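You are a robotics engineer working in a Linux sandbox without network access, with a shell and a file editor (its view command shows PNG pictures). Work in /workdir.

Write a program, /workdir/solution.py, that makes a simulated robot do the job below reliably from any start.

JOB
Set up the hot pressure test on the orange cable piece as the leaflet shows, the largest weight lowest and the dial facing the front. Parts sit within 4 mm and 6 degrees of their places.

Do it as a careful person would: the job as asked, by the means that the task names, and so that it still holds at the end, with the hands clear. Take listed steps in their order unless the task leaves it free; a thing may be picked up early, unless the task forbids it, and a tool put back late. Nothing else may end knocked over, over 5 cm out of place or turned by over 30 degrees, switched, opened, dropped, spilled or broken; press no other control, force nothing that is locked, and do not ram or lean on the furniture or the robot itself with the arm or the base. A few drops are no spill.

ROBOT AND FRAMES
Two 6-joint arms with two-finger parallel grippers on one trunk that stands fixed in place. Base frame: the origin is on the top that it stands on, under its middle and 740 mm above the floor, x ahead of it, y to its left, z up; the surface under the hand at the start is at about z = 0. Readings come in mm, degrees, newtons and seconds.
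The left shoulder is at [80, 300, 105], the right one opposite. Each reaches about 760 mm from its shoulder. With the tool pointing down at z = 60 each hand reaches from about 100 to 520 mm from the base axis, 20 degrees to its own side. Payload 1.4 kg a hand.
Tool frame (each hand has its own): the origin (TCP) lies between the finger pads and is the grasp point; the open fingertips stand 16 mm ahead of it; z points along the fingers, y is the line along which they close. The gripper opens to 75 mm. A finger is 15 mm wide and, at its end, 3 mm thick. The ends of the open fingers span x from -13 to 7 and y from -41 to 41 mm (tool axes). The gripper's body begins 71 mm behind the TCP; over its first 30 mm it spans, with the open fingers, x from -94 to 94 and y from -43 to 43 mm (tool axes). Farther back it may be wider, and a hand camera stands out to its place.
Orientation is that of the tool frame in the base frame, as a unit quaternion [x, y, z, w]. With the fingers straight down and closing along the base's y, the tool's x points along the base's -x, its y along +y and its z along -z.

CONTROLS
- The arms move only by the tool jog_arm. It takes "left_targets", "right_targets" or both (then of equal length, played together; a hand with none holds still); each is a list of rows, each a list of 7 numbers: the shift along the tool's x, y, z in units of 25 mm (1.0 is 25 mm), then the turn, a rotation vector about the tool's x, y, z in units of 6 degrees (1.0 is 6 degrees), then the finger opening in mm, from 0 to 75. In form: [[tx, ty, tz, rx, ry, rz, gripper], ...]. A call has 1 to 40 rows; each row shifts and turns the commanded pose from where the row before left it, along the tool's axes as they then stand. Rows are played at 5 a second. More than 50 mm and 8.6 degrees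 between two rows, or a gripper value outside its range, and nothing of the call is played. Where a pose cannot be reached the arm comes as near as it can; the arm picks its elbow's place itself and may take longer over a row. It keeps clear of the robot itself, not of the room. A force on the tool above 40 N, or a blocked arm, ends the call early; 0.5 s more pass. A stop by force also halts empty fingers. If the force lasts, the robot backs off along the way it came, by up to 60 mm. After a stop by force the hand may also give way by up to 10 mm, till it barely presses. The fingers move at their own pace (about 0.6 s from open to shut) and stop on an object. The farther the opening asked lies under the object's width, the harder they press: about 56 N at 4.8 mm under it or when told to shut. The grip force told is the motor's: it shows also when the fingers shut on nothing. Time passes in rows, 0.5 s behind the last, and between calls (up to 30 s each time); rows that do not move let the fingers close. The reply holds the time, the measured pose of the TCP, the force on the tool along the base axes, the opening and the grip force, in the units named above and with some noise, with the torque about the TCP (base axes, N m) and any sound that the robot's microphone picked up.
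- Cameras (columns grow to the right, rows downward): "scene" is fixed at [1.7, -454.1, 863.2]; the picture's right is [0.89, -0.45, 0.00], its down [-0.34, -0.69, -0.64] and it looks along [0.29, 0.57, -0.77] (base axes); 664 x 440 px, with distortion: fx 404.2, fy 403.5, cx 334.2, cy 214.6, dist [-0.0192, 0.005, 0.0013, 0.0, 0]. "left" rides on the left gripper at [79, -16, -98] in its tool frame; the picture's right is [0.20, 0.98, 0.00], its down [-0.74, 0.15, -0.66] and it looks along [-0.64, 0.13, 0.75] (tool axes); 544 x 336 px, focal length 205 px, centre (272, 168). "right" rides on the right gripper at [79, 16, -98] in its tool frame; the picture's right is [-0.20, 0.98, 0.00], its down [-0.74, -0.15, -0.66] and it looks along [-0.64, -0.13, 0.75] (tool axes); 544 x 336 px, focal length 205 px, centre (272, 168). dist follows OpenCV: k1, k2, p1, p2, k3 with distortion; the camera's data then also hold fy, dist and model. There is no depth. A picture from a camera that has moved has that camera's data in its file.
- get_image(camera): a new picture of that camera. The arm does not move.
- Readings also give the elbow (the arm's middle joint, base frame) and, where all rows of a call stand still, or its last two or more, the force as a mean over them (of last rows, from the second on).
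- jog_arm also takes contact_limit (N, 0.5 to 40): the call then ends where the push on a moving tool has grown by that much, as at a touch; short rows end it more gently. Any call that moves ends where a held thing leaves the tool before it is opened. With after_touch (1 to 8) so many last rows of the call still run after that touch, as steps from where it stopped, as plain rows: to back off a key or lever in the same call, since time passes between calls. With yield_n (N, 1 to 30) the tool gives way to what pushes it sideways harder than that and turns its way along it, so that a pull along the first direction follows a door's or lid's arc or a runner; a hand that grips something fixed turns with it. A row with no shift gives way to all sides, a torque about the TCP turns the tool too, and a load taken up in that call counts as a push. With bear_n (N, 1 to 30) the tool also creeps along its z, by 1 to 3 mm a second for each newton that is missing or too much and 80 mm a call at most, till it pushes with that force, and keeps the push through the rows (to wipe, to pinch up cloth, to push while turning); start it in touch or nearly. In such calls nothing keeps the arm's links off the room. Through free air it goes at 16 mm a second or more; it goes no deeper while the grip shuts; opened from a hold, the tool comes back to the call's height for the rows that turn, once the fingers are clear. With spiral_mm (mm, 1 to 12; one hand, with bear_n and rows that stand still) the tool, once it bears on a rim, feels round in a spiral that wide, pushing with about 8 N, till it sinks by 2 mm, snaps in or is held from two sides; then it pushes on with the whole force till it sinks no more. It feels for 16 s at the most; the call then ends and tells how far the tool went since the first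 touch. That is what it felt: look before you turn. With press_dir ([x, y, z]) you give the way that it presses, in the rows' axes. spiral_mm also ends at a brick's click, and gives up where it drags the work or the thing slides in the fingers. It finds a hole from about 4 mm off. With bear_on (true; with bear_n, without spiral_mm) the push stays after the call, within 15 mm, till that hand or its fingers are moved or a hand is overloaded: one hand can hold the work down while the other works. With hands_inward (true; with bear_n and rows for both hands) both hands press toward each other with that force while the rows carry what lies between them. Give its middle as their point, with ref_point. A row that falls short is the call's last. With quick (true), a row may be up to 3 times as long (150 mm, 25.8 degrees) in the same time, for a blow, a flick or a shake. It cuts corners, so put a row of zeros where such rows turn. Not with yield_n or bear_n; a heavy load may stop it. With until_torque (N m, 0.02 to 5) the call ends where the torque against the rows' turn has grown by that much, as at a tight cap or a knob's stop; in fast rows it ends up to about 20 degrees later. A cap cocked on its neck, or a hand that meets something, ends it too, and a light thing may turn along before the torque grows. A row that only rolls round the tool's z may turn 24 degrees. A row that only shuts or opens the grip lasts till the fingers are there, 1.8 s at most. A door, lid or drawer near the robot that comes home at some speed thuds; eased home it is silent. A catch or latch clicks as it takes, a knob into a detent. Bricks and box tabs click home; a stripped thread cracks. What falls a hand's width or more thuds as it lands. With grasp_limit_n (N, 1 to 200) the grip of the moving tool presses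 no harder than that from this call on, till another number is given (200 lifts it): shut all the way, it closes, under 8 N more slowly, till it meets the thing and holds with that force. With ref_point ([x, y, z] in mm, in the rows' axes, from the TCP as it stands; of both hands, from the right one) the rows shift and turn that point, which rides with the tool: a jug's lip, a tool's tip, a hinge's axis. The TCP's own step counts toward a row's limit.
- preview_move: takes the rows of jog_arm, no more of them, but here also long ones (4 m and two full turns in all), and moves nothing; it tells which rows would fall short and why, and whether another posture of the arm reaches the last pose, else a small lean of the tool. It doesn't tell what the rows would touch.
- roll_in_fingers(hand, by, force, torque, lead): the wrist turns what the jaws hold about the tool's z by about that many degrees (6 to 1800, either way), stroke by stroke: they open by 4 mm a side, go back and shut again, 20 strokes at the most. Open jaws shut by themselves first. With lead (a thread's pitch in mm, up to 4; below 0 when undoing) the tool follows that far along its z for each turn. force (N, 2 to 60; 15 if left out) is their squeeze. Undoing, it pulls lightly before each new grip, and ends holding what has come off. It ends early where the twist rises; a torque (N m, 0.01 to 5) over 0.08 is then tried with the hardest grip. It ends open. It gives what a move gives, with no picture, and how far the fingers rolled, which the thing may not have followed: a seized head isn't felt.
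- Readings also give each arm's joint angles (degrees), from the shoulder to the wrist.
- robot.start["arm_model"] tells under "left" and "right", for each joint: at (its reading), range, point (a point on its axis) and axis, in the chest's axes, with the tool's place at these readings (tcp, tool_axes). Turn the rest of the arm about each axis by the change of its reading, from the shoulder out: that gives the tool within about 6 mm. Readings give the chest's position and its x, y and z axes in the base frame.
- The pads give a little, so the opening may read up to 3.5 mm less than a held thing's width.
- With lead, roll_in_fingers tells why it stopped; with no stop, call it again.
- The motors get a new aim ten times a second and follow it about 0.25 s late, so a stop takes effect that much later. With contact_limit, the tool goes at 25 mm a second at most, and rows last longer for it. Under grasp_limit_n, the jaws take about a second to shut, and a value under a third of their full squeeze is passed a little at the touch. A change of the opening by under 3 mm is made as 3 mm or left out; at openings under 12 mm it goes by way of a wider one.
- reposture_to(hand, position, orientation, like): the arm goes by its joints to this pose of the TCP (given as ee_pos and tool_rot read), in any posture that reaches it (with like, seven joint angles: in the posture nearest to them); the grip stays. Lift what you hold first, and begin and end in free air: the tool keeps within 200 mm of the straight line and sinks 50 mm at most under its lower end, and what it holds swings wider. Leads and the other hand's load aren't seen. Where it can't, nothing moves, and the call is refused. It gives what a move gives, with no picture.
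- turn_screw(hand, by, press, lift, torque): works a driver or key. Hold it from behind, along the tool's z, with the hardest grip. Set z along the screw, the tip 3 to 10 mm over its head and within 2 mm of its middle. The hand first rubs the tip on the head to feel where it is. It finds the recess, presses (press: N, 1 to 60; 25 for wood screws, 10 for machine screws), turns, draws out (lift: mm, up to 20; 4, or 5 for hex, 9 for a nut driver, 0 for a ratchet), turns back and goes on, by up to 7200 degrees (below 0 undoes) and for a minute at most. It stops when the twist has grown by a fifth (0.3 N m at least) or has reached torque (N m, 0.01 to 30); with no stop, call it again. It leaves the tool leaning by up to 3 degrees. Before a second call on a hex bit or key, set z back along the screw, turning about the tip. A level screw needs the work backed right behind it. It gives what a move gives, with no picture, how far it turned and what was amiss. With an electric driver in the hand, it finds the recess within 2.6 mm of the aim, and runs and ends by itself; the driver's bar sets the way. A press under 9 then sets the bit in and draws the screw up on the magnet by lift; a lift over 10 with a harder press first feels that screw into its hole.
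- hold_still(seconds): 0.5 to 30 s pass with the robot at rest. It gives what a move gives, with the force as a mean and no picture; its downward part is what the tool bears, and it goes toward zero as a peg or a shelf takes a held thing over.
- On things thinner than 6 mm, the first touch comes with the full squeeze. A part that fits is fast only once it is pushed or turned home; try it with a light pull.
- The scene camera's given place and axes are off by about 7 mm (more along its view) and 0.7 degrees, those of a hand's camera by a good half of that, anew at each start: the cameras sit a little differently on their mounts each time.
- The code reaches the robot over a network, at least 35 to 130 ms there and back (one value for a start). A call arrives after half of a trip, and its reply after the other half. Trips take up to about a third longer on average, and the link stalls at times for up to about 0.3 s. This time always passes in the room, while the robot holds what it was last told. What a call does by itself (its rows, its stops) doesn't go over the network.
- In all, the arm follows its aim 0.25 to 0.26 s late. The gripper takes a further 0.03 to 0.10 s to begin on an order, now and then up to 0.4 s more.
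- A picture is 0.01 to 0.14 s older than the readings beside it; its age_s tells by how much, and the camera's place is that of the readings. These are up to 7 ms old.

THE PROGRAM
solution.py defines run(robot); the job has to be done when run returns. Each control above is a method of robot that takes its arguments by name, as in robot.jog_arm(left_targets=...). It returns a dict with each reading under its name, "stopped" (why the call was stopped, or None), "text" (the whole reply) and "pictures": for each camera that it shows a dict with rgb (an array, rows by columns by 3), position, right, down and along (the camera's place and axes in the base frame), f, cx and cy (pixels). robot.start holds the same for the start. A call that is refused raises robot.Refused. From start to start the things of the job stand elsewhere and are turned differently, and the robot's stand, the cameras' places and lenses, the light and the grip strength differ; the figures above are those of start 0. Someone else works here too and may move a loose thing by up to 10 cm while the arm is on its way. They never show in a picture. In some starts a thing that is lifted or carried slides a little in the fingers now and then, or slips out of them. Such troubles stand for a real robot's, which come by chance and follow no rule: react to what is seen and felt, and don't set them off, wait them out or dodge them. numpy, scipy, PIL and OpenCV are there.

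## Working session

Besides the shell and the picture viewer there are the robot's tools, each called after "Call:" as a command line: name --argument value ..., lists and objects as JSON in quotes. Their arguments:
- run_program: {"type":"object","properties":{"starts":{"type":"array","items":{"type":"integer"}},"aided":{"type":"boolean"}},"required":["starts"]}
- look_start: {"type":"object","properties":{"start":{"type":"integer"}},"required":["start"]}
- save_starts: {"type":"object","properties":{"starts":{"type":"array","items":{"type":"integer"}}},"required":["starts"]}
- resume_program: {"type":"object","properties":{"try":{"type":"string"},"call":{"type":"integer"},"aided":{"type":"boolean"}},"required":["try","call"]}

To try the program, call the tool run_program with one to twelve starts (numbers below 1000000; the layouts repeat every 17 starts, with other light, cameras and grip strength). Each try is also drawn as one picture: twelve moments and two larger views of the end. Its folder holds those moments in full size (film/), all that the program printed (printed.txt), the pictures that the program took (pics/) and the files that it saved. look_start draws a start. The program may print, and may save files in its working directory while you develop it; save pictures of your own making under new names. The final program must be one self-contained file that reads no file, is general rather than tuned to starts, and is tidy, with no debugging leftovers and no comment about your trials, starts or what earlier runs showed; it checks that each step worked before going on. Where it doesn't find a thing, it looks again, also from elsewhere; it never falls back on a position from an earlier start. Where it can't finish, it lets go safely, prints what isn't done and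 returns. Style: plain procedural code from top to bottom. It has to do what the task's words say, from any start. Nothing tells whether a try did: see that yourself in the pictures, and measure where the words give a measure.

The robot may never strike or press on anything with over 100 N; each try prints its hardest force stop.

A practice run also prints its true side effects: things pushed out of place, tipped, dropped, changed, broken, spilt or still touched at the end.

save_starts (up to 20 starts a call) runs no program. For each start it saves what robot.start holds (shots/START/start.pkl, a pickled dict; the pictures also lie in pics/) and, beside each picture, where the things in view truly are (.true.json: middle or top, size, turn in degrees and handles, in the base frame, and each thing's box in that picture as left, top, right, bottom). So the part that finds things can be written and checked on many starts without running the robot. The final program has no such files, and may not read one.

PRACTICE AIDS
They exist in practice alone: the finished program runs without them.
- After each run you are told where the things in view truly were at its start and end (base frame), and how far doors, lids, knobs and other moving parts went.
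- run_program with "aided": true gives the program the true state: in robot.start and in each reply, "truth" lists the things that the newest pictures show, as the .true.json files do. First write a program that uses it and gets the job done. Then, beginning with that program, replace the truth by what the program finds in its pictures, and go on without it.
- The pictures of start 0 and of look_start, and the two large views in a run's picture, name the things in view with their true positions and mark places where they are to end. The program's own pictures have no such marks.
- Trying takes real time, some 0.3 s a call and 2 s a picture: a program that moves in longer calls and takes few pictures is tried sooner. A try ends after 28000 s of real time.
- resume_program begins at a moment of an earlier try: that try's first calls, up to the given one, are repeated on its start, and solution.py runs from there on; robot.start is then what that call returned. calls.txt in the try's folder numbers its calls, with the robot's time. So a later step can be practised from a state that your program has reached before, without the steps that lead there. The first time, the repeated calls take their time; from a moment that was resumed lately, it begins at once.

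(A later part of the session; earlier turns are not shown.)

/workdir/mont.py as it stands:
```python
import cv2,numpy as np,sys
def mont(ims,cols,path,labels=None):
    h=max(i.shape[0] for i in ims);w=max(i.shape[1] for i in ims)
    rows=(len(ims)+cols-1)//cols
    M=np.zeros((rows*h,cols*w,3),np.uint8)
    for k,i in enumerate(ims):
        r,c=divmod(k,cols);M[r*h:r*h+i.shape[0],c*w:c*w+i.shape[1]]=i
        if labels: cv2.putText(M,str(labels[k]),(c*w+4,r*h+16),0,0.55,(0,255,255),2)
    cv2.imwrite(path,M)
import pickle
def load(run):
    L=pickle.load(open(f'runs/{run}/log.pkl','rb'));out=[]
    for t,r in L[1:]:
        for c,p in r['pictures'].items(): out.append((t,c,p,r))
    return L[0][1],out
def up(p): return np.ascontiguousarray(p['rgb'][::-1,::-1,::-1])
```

Call:
run_program --starts '[177,178,179,180,181,182,183,184,187,188,209,225]'

```text
start 177: the program ran to its end; ended at 1050 s after 582 calls; force stops 0; side effects: none; picture: runs/041_start177/film.png
truly, at the start (base frame, mm): guide rod middle [427.0, 356.0, 83.0], turned -103.0 degrees; guide rod middle [416.0, 307.0, 83.0], turned -103.0 degrees; cable test piece middle [433.0, -282.0, 31.0], turned 10.0 degrees; load yoke middle [299.0, -87.0, 37.0], turned -69.0 degrees; large ring weight middle [167.0, -188.0, 6.0], turned -101.0 degrees; medium ring weight middle [218.0, -61.0, 5.0], turned -62.0 degrees; small ring weight middle [300.0, -306.0, 4.0], turned 179.0 degrees; gauge bridge middle [146.0, 68.0, 11.0], turned 73.0 degrees; dent gauge middle [466.0, 105.0, 10.0], turned -153.0 degrees; drilled plywood holder middle [414.0, 297.0, 24.0], turned -103.0 degrees; plywood yoke rest middle [418.0, -196.0, 17.0], turned -80.0 degrees; pressure rig base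 middle [300.0, 80.0, 22.0], turned -90.0 degrees; leaflet middle [657.0, 63.0, 133.0], turned -96.0 degrees
truly, at the end (base frame, mm): guide rod middle [300.0, 135.0, 91.0], turned -133.0 degrees; guide rod middle [300.0, 25.0, 91.0], turned -152.0 degrees; cable test piece middle [297.0, 80.0, 46.0], turned 0.0 degrees; load yoke middle [300.0, 80.0, 94.0], turned -90.0 degrees; large ring weight middle [301.0, 81.0, 86.0], turned -149.0 degrees; medium ring weight middle [300.0, 81.0, 97.0], turned -101.0 degrees; small ring weight middle [300.0, 80.0, 106.0], turned 4.0 degrees; gauge bridge middle [300.0, 80.0, 160.0], turned 90.0 degrees; dent gauge middle [300.0, 80.0, 185.0], turned -91.0 degrees; drilled plywood holder middle [414.0, 297.0, 24.0], turned -102.0 degrees; plywood yoke rest middle [418.0, -197.0, 17.0], turned -80.0 degrees; pressure rig base middle [300.0, 80.0, 22.0], turned -90.0 degrees
The outer rod did not go in.
The small weight did not go in.
The small weight did not go in.
The small weight did not go in.
The small weight did not go in.
The small weight did not go in.
The small weight did not go in.
The small weight did not go in.
The small weight did not go in.
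The small weight did not go in.
The small weight did not go in.
The small weight did not go in.
The small weight did not go in.
The small weight did not go in.
The small weight did not go in.
The small weight did not go in.
The small weight did not go in.
The small weight did not go in.
The gauge did not go in.
The test is set up.

start 178: the program ran to its end; ended at 629 s after 345 calls; force stops 0; side effects: none; picture: runs/041_start178/film.png
truly, at the start (base frame, mm): guide rod middle [384.0, 388.0, 83.0], turned -96.0 degrees; guide rod middle [379.0, 338.0, 83.0], turned -96.0 degrees; cable test piece middle [411.0, -268.0, 31.0], turned 0.0 degrees; load yoke middle [405.0, 131.0, 37.0], turned 66.0 degrees; large ring weight middle [220.0, -166.0, 6.0], turned -24.0 degrees; medium ring weight middle [161.0, 24.0, 5.0], turned -96.0 degrees; small ring weight middle [286.0, -256.0, 4.0], turned -63.0 degrees; gauge bridge middle [125.0, 137.0, 11.0], turned -2.0 degrees; dent gauge middle [238.0, 392.0, 10.0], turned 170.0 degrees; drilled plywood holder middle [378.0, 328.0, 24.0], turned -96.0 degrees; plywood yoke rest middle [411.0, -180.0, 17.0], turned -90.0 degrees; pressure rig base middle [300.0, 80.0, 22.0], turned -90.0 degrees; leaflet middle [629.0, 63.0, 133.0], turned -88.0 degrees
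truly, at the end (base frame, mm): guide rod middle [300.0, 135.0, 91.0], turned -151.0 degrees; guide rod middle [300.0, 25.0, 91.0], turned -151.0 degrees; cable test piece middle [299.0, 80.0, 46.0], turned 0.0 degrees; load yoke middle [299.0, 79.0, 94.0], turned 90.0 degrees; large ring weight middle [299.0, 79.0, 86.0], turned -30.0 degrees; medium ring weight middle [299.0, 80.0, 97.0], turned -173.0 degrees; small ring weight middle [299.0, 80.0, 106.0], turned -12.0 degrees; gauge bridge middle [300.0, 80.0, 160.0], turned -90.0 degrees; dent gauge middle [301.0, 80.0, 185.0], turned -91.0 degrees; drilled plywood holder middle [378.0, 329.0, 24.0], turned -96.0 degrees; plywood yoke rest middle [411.0, -181.0, 17.0], turned -90.0 degrees; pressure rig base middle [300.0, 80.0, 22.0], turned -90.0 degrees
The outer rod did not go in.
The right arm stopped: stopped in row 18 (right hand): the held thing left the tool; the commanded pose is now the measured one
The bridge slipped out of the fingers.
The test is set up.

start 179: the program ran to its end; ended at 554 s after 314 calls; force stops 0; side effects: none; picture: runs/041_start179/film.png
truly, at the start (base frame, mm): guide rod middle [475.0, 226.0, 83.0], turned -110.0 degrees; guide rod middle [458.0, 179.0, 83.0], turned -110.0 degrees; cable test piece middle [402.0, -371.0, 31.0], turned -5.0 degrees; load yoke middle [138.0, 22.0, 37.0], turned -122.0 degrees; large ring weight middle [180.0, -256.0, 6.0], turned -139.0 degrees; medium ring weight middle [199.0, -159.0, 5.0], turned -85.0 degrees; small ring weight middle [301.0, -282.0, 4.0], turned -104.0 degrees; gauge bridge middle [305.0, 155.0, 11.0], turned 60.0 degrees; dent gauge middle [167.0, 126.0, 10.0], turned -99.0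 degrees; plywood yoke rest middle [410.0, -283.0, 17.0], turned -95.0 degrees; drilled plywood holder middle [455.0, 170.0, 24.0], turned -110.0 degrees; pressure rig base middle [300.0, -20.0, 22.0], turned -90.0 degrees; leaflet middle [659.0, -1.0, 133.0], turned -91.0 degrees
truly, at the end (base frame, mm): guide rod middle [300.0, 35.0, 91.0], turned -150.0 degrees; guide rod middle [300.0, -75.0, 91.0], turned -165.0 degrees; cable test piece middle [300.0, -20.0, 46.0], turned 0.0 degrees; load yoke middle [299.0, -20.0, 94.0], turned -90.0 degrees; large ring weight middle [300.0, -21.0, 86.0], turned -49.0 degrees; medium ring weight middle [299.0, -21.0, 97.0], turned -87.0 degrees; small ring weight middle [300.0, -21.0, 106.0], turned 25.0 degrees; gauge bridge middle [300.0, -20.0, 160.0], turned 90.0 degrees; dent gauge middle [300.0, -20.0, 185.0], turned -91.0 degrees; plywood yoke rest middle [410.0, -284.0, 17.0], turned -95.0 degrees; drilled plywood holder middle [455.0, 169.0, 24.0], turned -110.0 degrees; pressure rig base middle [300.0, -20.0, 22.0], turned -90.0 degrees
The bridge did not go in.
The test is set up.

start 180: the program ran to its end; ended at 609 s after 333 calls; force stops 0; side effects: none; picture: runs/041_start180/film.png
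truly, at the start (base frame, mm): guide rod middle [264.0, 509.0, 83.0], turned -61.0 degrees; guide rod middle [288.0, 465.0, 83.0], turned -61.0 degrees; cable test piece middle [469.0, -196.0, 31.0], turned 12.0 degrees; load yoke middle [449.0, 198.0, 37.0], turned 153.0 degrees; large ring weight middle [186.0, 12.0, 6.0], turned -106.0 degrees; medium ring weight middle [301.0, -28.0, 5.0], turned 52.0 degrees; small ring weight middle [273.0, -210.0, 4.0], turned -55.0 degrees; gauge bridge middle [205.0, 315.0, 11.0], turned -4.0 degrees; dent gauge middle [545.0, 396.0, 10.0], turned -105.0 degrees; pressure rig base middle [300.0, 180.0, 22.0], turned -90.0 degrees; drilled plywood holder middle [293.0, 457.0, 24.0], turned -61.0 degrees; plywood yoke rest middle [450.0, -110.0, 17.0], turned -78.0 degrees; leaflet middle [675.0, 112.0, 133.0], turned -93.0 degrees
truly, at the end (base frame, mm): guide rod middle [300.0, 235.0, 91.0], turned -121.0 degrees; guide rod middle [300.0, 125.0, 91.0], turned -42.0 degrees; cable test piece middle [301.0, 180.0, 46.0], turned 0.0 degrees; load yoke middle [299.0, 180.0, 94.0], turned 90.0 degrees; large ring weight middle [299.0, 180.0, 86.0], turned -134.0 degrees; medium ring weight middle [299.0, 180.0, 97.0], turned 43.0 degrees; small ring weight middle [298.0, 180.0, 106.0], turned -1.0 degrees; gauge bridge middle [300.0, 180.0, 160.0], turned -90.0 degrees; dent gauge middle [300.0, 180.0, 185.0], turned -92.0 degrees; drilled plywood holder middle [293.0, 457.0, 24.0], turned -61.0 degrees; pressure rig base middle [300.0, 180.0, 22.0], turned -90.0 degrees; plywood yoke rest middle [451.0, -110.0, 17.0], turned -78.0 degrees
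The outer rod did not go in.
The test is set up.

start 181: the program ran to its end; ended at 769 s after 407 calls; force stops 0; side effects: none; picture: runs/041_start181/film.png
truly, at the start (base frame, mm): guide rod middle [299.0, 375.0, 83.0], turned -54.0 degrees; guide rod middle [329.0, 335.0, 83.0], turned -54.0 degrees; cable test piece middle [329.0, -361.0, 31.0], turned -13.0 degrees; load yoke middle [338.0, -194.0, 49.0], turned 151.0 degrees; large ring weight middle [140.0, -189.0, 6.0], turned -80.0 degrees; medium ring weight middle [216.0, -145.0, 5.0], turned 149.0 degrees; small ring weight middle [194.0, -338.0, 4.0], turned -71.0 degrees; gauge bridge middle [72.0, 158.0, 11.0], turned -1.0 degrees; dent gauge middle [402.0, 20.0, 10.0], turned 80.0 degrees; drilled plywood holder middle [335.0, 327.0, 24.0], turned -54.0 degrees; plywood yoke rest middle [348.0, -275.0, 17.0], turned -103.0 degrees; leaflet middle [610.0, 99.0, 133.0], turned -92.0 degrees; pressure rig base middle [250.0, 30.0, 22.0], turned -90.0 degrees
truly, at the end (base frame, mm): guide rod middle [250.0, 85.0, 91.0], turned -105.0 degrees; guide rod middle [250.0, -25.0, 91.0], turned -60.0 degrees; cable test piece middle [250.0, 30.0, 46.0], turned -180.0 degrees; load yoke middle [249.0, 30.0, 94.0], turned 90.0 degrees; large ring weight middle [249.0, 30.0, 86.0], turned 70.0 degrees; medium ring weight middle [249.0, 30.0, 97.0], turned 163.0 degrees; small ring weight middle [248.0, 30.0, 106.0], turned 70.0 degrees; gauge bridge middle [250.0, 30.0, 160.0], turned -90.0 degrees; dent gauge middle [249.0, 30.0, 185.0], turned -90.0 degrees; drilled plywood holder middle [335.0, 327.0, 24.0], turned -54.0 degrees; plywood yoke rest middle [348.0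, -275.0, 17.0], turned -103.0 degrees; pressure rig base middle [250.0, 30.0, 22.0], turned -90.0 degrees
The inner rod did not go in.
The outer rod did not go in.
The test is set up.

start 182: the program ran to its end; ended at 653 s after 345 calls; force stops 0; side effects: none; picture: runs/041_start182/film.png
truly, at the start (base frame, mm): guide rod middle [446.0, 275.0, 83.0], turned -69.0 degrees; guide rod middle [464.0, 228.0, 83.0], turned -69.0 degrees; cable test piece middle [450.0, -261.0, 31.0], turned -5.0 degrees; load yoke middle [198.0, -145.0, 37.0], turned -88.0 degrees; large ring weight middle [263.0, -173.0, 6.0], turned -86.0 degrees; medium ring weight middle [270.0, -71.0, 5.0], turned 147.0 degrees; small ring weight middle [364.0, -198.0, 4.0], turned -31.0 degrees; gauge bridge middle [482.0, 394.0, 11.0], turned 149.0 degrees; dent gauge middle [252.0, 311.0, 10.0], turned 167.0 degrees; drilled plywood holder middle [467.0, 219.0, 24.0], turned -69.0 degrees; plywood yoke rest middle [458.0, -174.0, 17.0], turned -95.0 degrees; pressure rig base middle [300.0, 80.0, 22.0], turned -90.0 degrees; leaflet middle [677.0, 143.0, 133.0], turned -89.0 degrees
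truly, at the end (base frame, mm): guide rod middle [300.0, 25.0, 91.0], turned -115.0 degrees; guide rod middle [300.0, 135.0, 91.0], turned -105.0 degrees; cable test piece middle [298.0, 80.0, 46.0], turned 0.0 degrees; load yoke middle [300.0, 80.0, 94.0], turned -90.0 degrees; large ring weight middle [299.0, 80.0, 86.0], turned -101.0 degrees; medium ring weight middle [299.0, 80.0, 97.0], turned 117.0 degrees; small ring weight middle [299.0, 80.0, 106.0], turned 18.0 degrees; gauge bridge middle [300.0, 80.0, 160.0], turned -90.0 degrees; dent gauge middle [299.0, 80.0, 185.0], turned -90.0 degrees; drilled plywood holder middle [467.0, 219.0, 24.0], turned -69.0 degrees; pressure rig base middle [300.0, 80.0, 22.0], turned -90.0 degrees; plywood yoke rest middle [458.0, -174.0, 17.0], turned -95.0 degrees
The inner rod did not go in.
The left arm stopped: stopped in row 6 (left hand): the held thing left the tool; the commanded pose is now the measured one
The bridge slipped out of the fingers.
The test is set up.

start 183: the program ran to its end; ended at 855 s after 355 calls; force stops 0; side effects: none; picture: runs/041_start183/film.png
truly, at the start (base frame, mm): guide rod middle [382.0, 151.0, 83.0], turned -52.0 degrees; guide rod middle [413.0, 111.0, 83.0], turned -52.0 degrees; cable test piece middle [371.0, -503.0, 31.0], turned -12.0 degrees; load yoke middle [223.0, -304.0, 39.0], turned -154.0 degrees; large ring weight middle [176.0, -388.0, 6.0], turned -99.0 degrees; medium ring weight middle [261.0, -291.0, 5.0], turned -7.0 degrees; small ring weight middle [255.0, -387.0, 4.0], turned 18.0 degrees; gauge bridge middle [160.0, 46.0, 11.0], turned -30.0 degrees; dent gauge middle [186.0, -159.0, 10.0], turned 0.0 degrees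; plywood yoke rest middle [389.0, -417.0, 17.0], turned -102.0 degrees; drilled plywood holder middle [419.0, 103.0, 24.0], turned -52.0 degrees; pressure rig base middle [300.0, -120.0, 22.0], turned -90.0 degrees; leaflet middle [651.0, -134.0, 133.0], turned -92.0 degrees
truly, at the end (base frame, mm): guide rod middle [300.0, -65.0, 91.0], turned -72.0 degrees; guide rod middle [300.0, -175.0, 91.0], turned -120.0 degrees; cable test piece middle [300.0, -120.0, 46.0], turned 0.0 degrees; load yoke middle [300.0, -120.0, 94.0], turned 90.0 degrees; large ring weight middle [299.0, -121.0, 86.0], turned 119.0 degrees; medium ring weight middle [299.0, -121.0, 97.0], turned 89.0 degrees; small ring weight middle [299.0, -120.0, 106.0], turned 94.0 degrees; gauge bridge middle [300.0, -120.0, 160.0], turned -90.0 degrees; dent gauge middle [300.0, -120.0, 185.0], turned -89.0 degrees; plywood yoke rest middle [389.0, -417.0, 17.0], turned -102.0 degrees; pressure rig base middle [300.0, -120.0, 22.0], turned -90.0 degrees; drilled plywood holder middle [419.0, 103.0, 24.0], turned -52.0 degrees
The test is set up.

start 184: the program ran to its end; ended at 690 s after 368 calls; force stops 0; side effects: none; picture: runs/041_start184/film.png
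truly, at the start (base frame, mm): guide rod middle [438.0, 417.0, 83.0], turned -94.0 degrees; guide rod middle [435.0, 367.0, 83.0], turned -94.0 degrees; cable test piece middle [447.0, -290.0, 31.0], turned 8.0 degrees; load yoke middle [542.0, -124.0, 12.0], turned -99.0 degrees; large ring weight middle [184.0, -188.0, 6.0], turned -87.0 degrees; medium ring weight middle [261.0, -96.0, 5.0], turned -127.0 degrees; small ring weight middle [249.0, -176.0, 4.0], turned -67.0 degrees; gauge bridge middle [203.0, 268.0, 11.0], turned -80.0 degrees; dent gauge middle [156.0, 131.0, 10.0], turned -61.0 degrees; drilled plywood holder middle [434.0, 357.0, 24.0], turned -94.0 degrees; plywood yoke rest middle [434.0, -203.0, 17.0], turned -82.0 degrees; pressure rig base middle [300.0, 80.0, 22.0], turned -90.0 degrees; leaflet middle [652.0, 93.0, 133.0], turned -88.0 degrees
truly, at the end (base frame, mm): guide rod middle [300.0, 135.0, 91.0], turned -165.0 degrees; guide rod middle [300.0, 25.0, 91.0], turned -149.0 degrees; cable test piece middle [300.0, 80.0, 46.0], turned 0.0 degrees; load yoke middle [300.0, 80.0, 94.0], turned -90.0 degrees; large ring weight middle [300.0, 81.0, 86.0], turned -106.0 degrees; medium ring weight middle [300.0, 81.0, 97.0], turned -135.0 degrees; small ring weight middle [300.0, 81.0, 106.0], turned -14.0 degrees; gauge bridge middle [301.0, 80.0, 160.0], turned -90.0 degrees; dent gauge middle [301.0, 80.0, 185.0], turned -92.0 degrees; drilled plywood holder middle [434.0, 357.0, 24.0], turned -94.0 degrees; plywood yoke rest middle [434.0, -204.0, 17.0], turned -82.0 degrees; pressure rig base middle [300.0, 80.0, 22.0], turned -90.0 degrees
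The inner rod did not go in.
The outer rod has slid down to its spigot.
The right arm stopped: stopped in row 5 (right hand): the held thing left the tool; the commanded pose is now the measured one
The yoke slipped out of the fingers.
The test is set up.

start 187: the program ran to its end; ended at 618 s after 321 calls; force stops 0; side effects: none; picture: runs/041_start187/film.png
truly, at the start (base frame, mm): guide rod middle [388.0, 454.0, 83.0], turned -104.0 degrees; guide rod middle [376.0, 406.0, 83.0], turned -104.0 degrees; cable test piece middle [412.0, -302.0, 31.0], turned -7.0 degrees; load yoke middle [469.0, 67.0, 37.0], turned 174.0 degrees; large ring weight middle [165.0, -126.0, 6.0], turned -69.0 degrees; medium ring weight middle [286.0, -73.0, 5.0], turned -113.0 degrees; small ring weight middle [140.0, -208.0, 4.0], turned -76.0 degrees; gauge bridge middle [153.0, 290.0, 11.0], turned -78.0 degrees; dent gauge middle [394.0, 265.0, 10.0], turned -35.0 degrees; drilled plywood holder middle [373.0, 396.0, 24.0], turned -104.0 degrees; plywood yoke rest middle [423.0, -215.0, 17.0], turned -97.0 degrees; pressure rig base middle [300.0, 80.0, 22.0], turned -90.0 degrees; leaflet middle [669.0, 93.0, 133.0], turned -92.0 degrees
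truly, at the end (base frame, mm): guide rod middle [300.0, 135.0, 91.0], turned -162.0 degrees; guide rod middle [300.0, 25.0, 91.0], turned 135.0 degrees; cable test piece middle [300.0, 80.0, 46.0], turned 0.0 degrees; load yoke middle [300.0, 81.0, 94.0], turned -90.0 degrees; large ring weight middle [300.0, 81.0, 86.0], turned -61.0 degrees; medium ring weight middle [300.0, 81.0, 97.0], turned -128.0 degrees; small ring weight middle [300.0, 80.0, 106.0], turned 99.0 degrees; gauge bridge middle [300.0, 80.0, 160.0], turned 90.0 degrees; dent gauge middle [300.0, 80.0, 185.0], turned -90.0 degrees; drilled plywood holder middle [373.0, 396.0, 24.0], turned -104.0 degrees; plywood yoke rest middle [423.0, -215.0, 17.0], turned -97.0 degrees; pressure rig base middle [300.0, 80.0, 22.0], turned -90.0 degrees
The outer rod did not go in.
The test is set up.

start 188: the program ran to its end; ended at 844 s after 381 calls; force stops 0; side effects: none; picture: runs/041_start188/film.png
truly, at the start (base frame, mm): guide rod middle [411.0, 359.0, 83.0], turned -71.0 degrees; guide rod middle [428.0, 312.0, 83.0], turned -71.0 degrees; cable test piece middle [458.0, -264.0, 31.0], turned 20.0 degrees; load yoke middle [229.0, -48.0, 35.0], turned -11.0 degrees; large ring weight middle [255.0, -177.0, 6.0], turned 53.0 degrees; medium ring weight middle [221.0, -92.0, 5.0], turned -113.0 degrees; small ring weight middle [279.0, -266.0, 4.0], turned -80.0 degrees; gauge bridge middle [427.0, 22.0, 11.0], turned 49.0 degrees; dent gauge middle [231.0, 293.0, 10.0], turned 146.0 degrees; drilled plywood holder middle [431.0, 303.0, 24.0], turned -71.0 degrees; plywood yoke rest middle [428.0, -181.0, 17.0], turned -70.0 degrees; leaflet middle [628.0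, 184.0, 133.0], turned -88.0 degrees; pressure rig base middle [300.0, 80.0, 22.0], turned -90.0 degrees
truly, at the end (base frame, mm): guide rod middle [300.0, 25.0, 91.0], turned -136.0 degrees; guide rod middle [300.0, 135.0, 91.0], turned -90.0 degrees; cable test piece middle [301.0, 80.0, 46.0], turned 0.0 degrees; load yoke middle [300.0, 80.0, 94.0], turned -90.0 degrees; large ring weight middle [299.0, 80.0, 86.0], turned 34.0 degrees; medium ring weight middle [300.0, 79.0, 97.0], turned -90.0 degrees; small ring weight middle [299.0, 79.0, 106.0], turned -7.0 degrees; gauge bridge middle [300.0, 80.0, 160.0], turned 90.0 degrees; dent gauge middle [300.0, 80.0, 185.0], turned -89.0 degrees; drilled plywood holder middle [431.0, 303.0, 24.0], turned -71.0 degrees; plywood yoke rest middle [429.0, -183.0, 17.0], turned -70.0 degrees; pressure rig base middle [300.0, 80.0, 22.0], turned -90.0 degrees
The inner rod did not go in.
The test is set up.

start 209: the program ran to its end; ended at 846 s after 465 calls; force stops 0; side effects: none; picture: runs/041_start209/film.png
truly, at the start (base frame, mm): guide rod middle [351.0, 41.0, 83.0], turned -127.0 degrees; guide rod middle [321.0, 1.0, 83.0], turned -127.0 degrees; cable test piece middle [315.0, -559.0, 31.0], turned 8.0 degrees; load yoke middle [129.0, -678.0, 12.0], turned -154.0 degrees; medium ring weight middle [140.0, -387.0, 5.0], turned -76.0 degrees; small ring weight middle [153.0, -577.0, 4.0], turned -100.0 degrees; gauge bridge middle [-22.0, -159.0, 11.0], turned -83.0 degrees; dent gauge middle [345.0, -205.0, 10.0], turned 154.0 degrees; leaflet middle [537.0, -282.0, 133.0], turned -98.0 degrees; plywood yoke rest middle [302.0, -472.0, 17.0], turned -82.0 degrees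; pressure rig base middle [200.0, -220.0, 22.0], turned -90.0 degrees; drilled plywood holder middle [315.0, -7.0, 24.0], turned -127.0 degrees
truly, at the end (base frame, mm): guide rod middle [200.0, -165.0, 91.0], turned -162.0 degrees; guide rod middle [200.0, -275.0, 91.0], turned 150.0 degrees; cable test piece middle [200.0, -220.0, 46.0], turned -180.0 degrees; load yoke middle [199.0, -220.0, 94.0], turned 90.0 degrees; large ring weight middle [199.0, -220.0, 86.0], turned -155.0 degrees; medium ring weight middle [199.0, -220.0, 97.0], turned 8.0 degrees; small ring weight middle [199.0, -220.0, 106.0], turned -33.0 degrees; gauge bridge middle [200.0, -220.0, 160.0], turned -90.0 degrees; dent gauge middle [200.0, -220.0, 185.0], turned -90.0 degrees; plywood yoke rest middle [303.0, -472.0, 17.0], turned -82.0 degrees; pressure rig base middle [200.0, -220.0, 22.0], turned -90.0 degrees; leaflet middle [537.0, -282.0, 133.0], turned -98.0 degrees
The cable did not go in.
The right arm stopped: out of reach
The test is set up.

start 225: the program ran to its end; ended at 1026 s after 557 calls; force stops 0; side effects: none; picture: runs/041_start225/film.png
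truly, at the start (base frame, mm): guide rod middle [695.0, -137.0, 83.0], turned -166.0 degrees; guide rod middle [647.0, -149.0, 83.0], turned -166.0 degrees; cable test piece middle [133.0, -101.0, 31.0], turned -103.0 degrees; load yoke middle [77.0, 81.0, 37.0], turned 171.0 degrees; large ring weight middle [247.0, 19.0, 6.0], turned -155.0 degrees; medium ring weight middle [342.0, 58.0, 5.0], turned 139.0 degrees; small ring weight middle [146.0, 135.0, 4.0], turned -174.0 degrees; gauge bridge middle [621.0, 105.0, 11.0], turned -73.0 degrees; dent gauge middle [418.0, -156.0, 10.0], turned -59.0 degrees; leaflet middle [366.0, -373.0, 133.0], turned -176.0 degrees; plywood yoke rest middle [219.0, -121.0, 17.0], turned 167.0 degrees; pressure rig base middle [480.0, 0.0, 22.0], turned 180.0 degrees; drilled plywood holder middle [637.0, -151.0, 24.0], turned -166.0 degrees
truly, at the end (base frame, mm): guide rod middle [535.0, 0.0, 91.0], turned -73.0 degrees; guide rod middle [425.0, 0.0, 91.0], turned -150.0 degrees; cable test piece middle [480.0, 2.0, 46.0], turned 90.0 degrees; load yoke middle [480.0, 0.0, 94.0], turned 0.0 degrees; large ring weight middle [481.0, 0.0, 86.0], turned -62.0 degrees; medium ring weight middle [481.0, 1.0, 97.0], turned 92.0 degrees; small ring weight middle [481.0, 0.0, 106.0], turned 178.0 degrees; gauge bridge middle [480.0, 0.0, 160.0], turned 0.0 degrees; dent gauge middle [480.0, -1.0, 185.0], turned 180.0 degrees; plywood yoke rest middle [219.0, -121.0, 17.0], turned 167.0 degrees; pressure rig base middle [480.0, 0.0, 22.0], turned -180.0 degrees; leaflet middle [366.0, -373.0, 133.0], turned -176.0 degrees; drilled plywood holder middle [637.0, -152.0, 24.0], turned -166.0 degrees
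The outer rod did not go in.
The outer rod did not go in.
The outer rod did not go in.
The outer rod did not go in.
The outer rod did not go in.
The outer rod did not go in.
The test is set up.
```

```bash
cd /workdir && md5sum solution.py && cp solution.py final_041.py && cp -r src src_041 && cat runs/041_start177/printed.txt | uniq -c && ls runs/041_start177/pics | wc -l && cat pv.py && wc -l src/*.py
```

```text
002e99a76cd89f98e8d6fa6a226e5e5d  solution.py
      1 The outer rod did not go in.
     17 The small weight did not go in.
      1 The gauge did not go in.
      1 The test is set up.
316
import sys,glob,cv2,numpy as np
from mont import *
# python pv.py scale RUN:n,n RUN:-1,-2
sc=float(sys.argv[1]);ims=[];lab=[]
for a in sys.argv[2:]:
    r,ks=a.split(':');fs=sorted(glob.glob(f'/workdir/runs/{r}/pics/*.png'))
    for k in ks.split(','):
        f=fs[int(k)] if k[0]=='-' else [x for x in fs if x.split('/')[-1].startswith('%03d'%int(k))][0]
        ims.append(cv2.resize(np.ascontiguousarray(cv2.imread(f)[::-1,::-1]),None,fx=sc,fy=sc,interpolation=cv2.INTER_CUBIC));lab.append(r[-3:]+' '+f.split('/')[-1][:5])
mont(ims,min(2 if sc>1.05 else 3,len(ims)),'v/a.png',lab)
   375 src/a_geom.py
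   735 src/b_see.py
   338 src/c_move.py
   683 src/d_job.py
  2131 total
```

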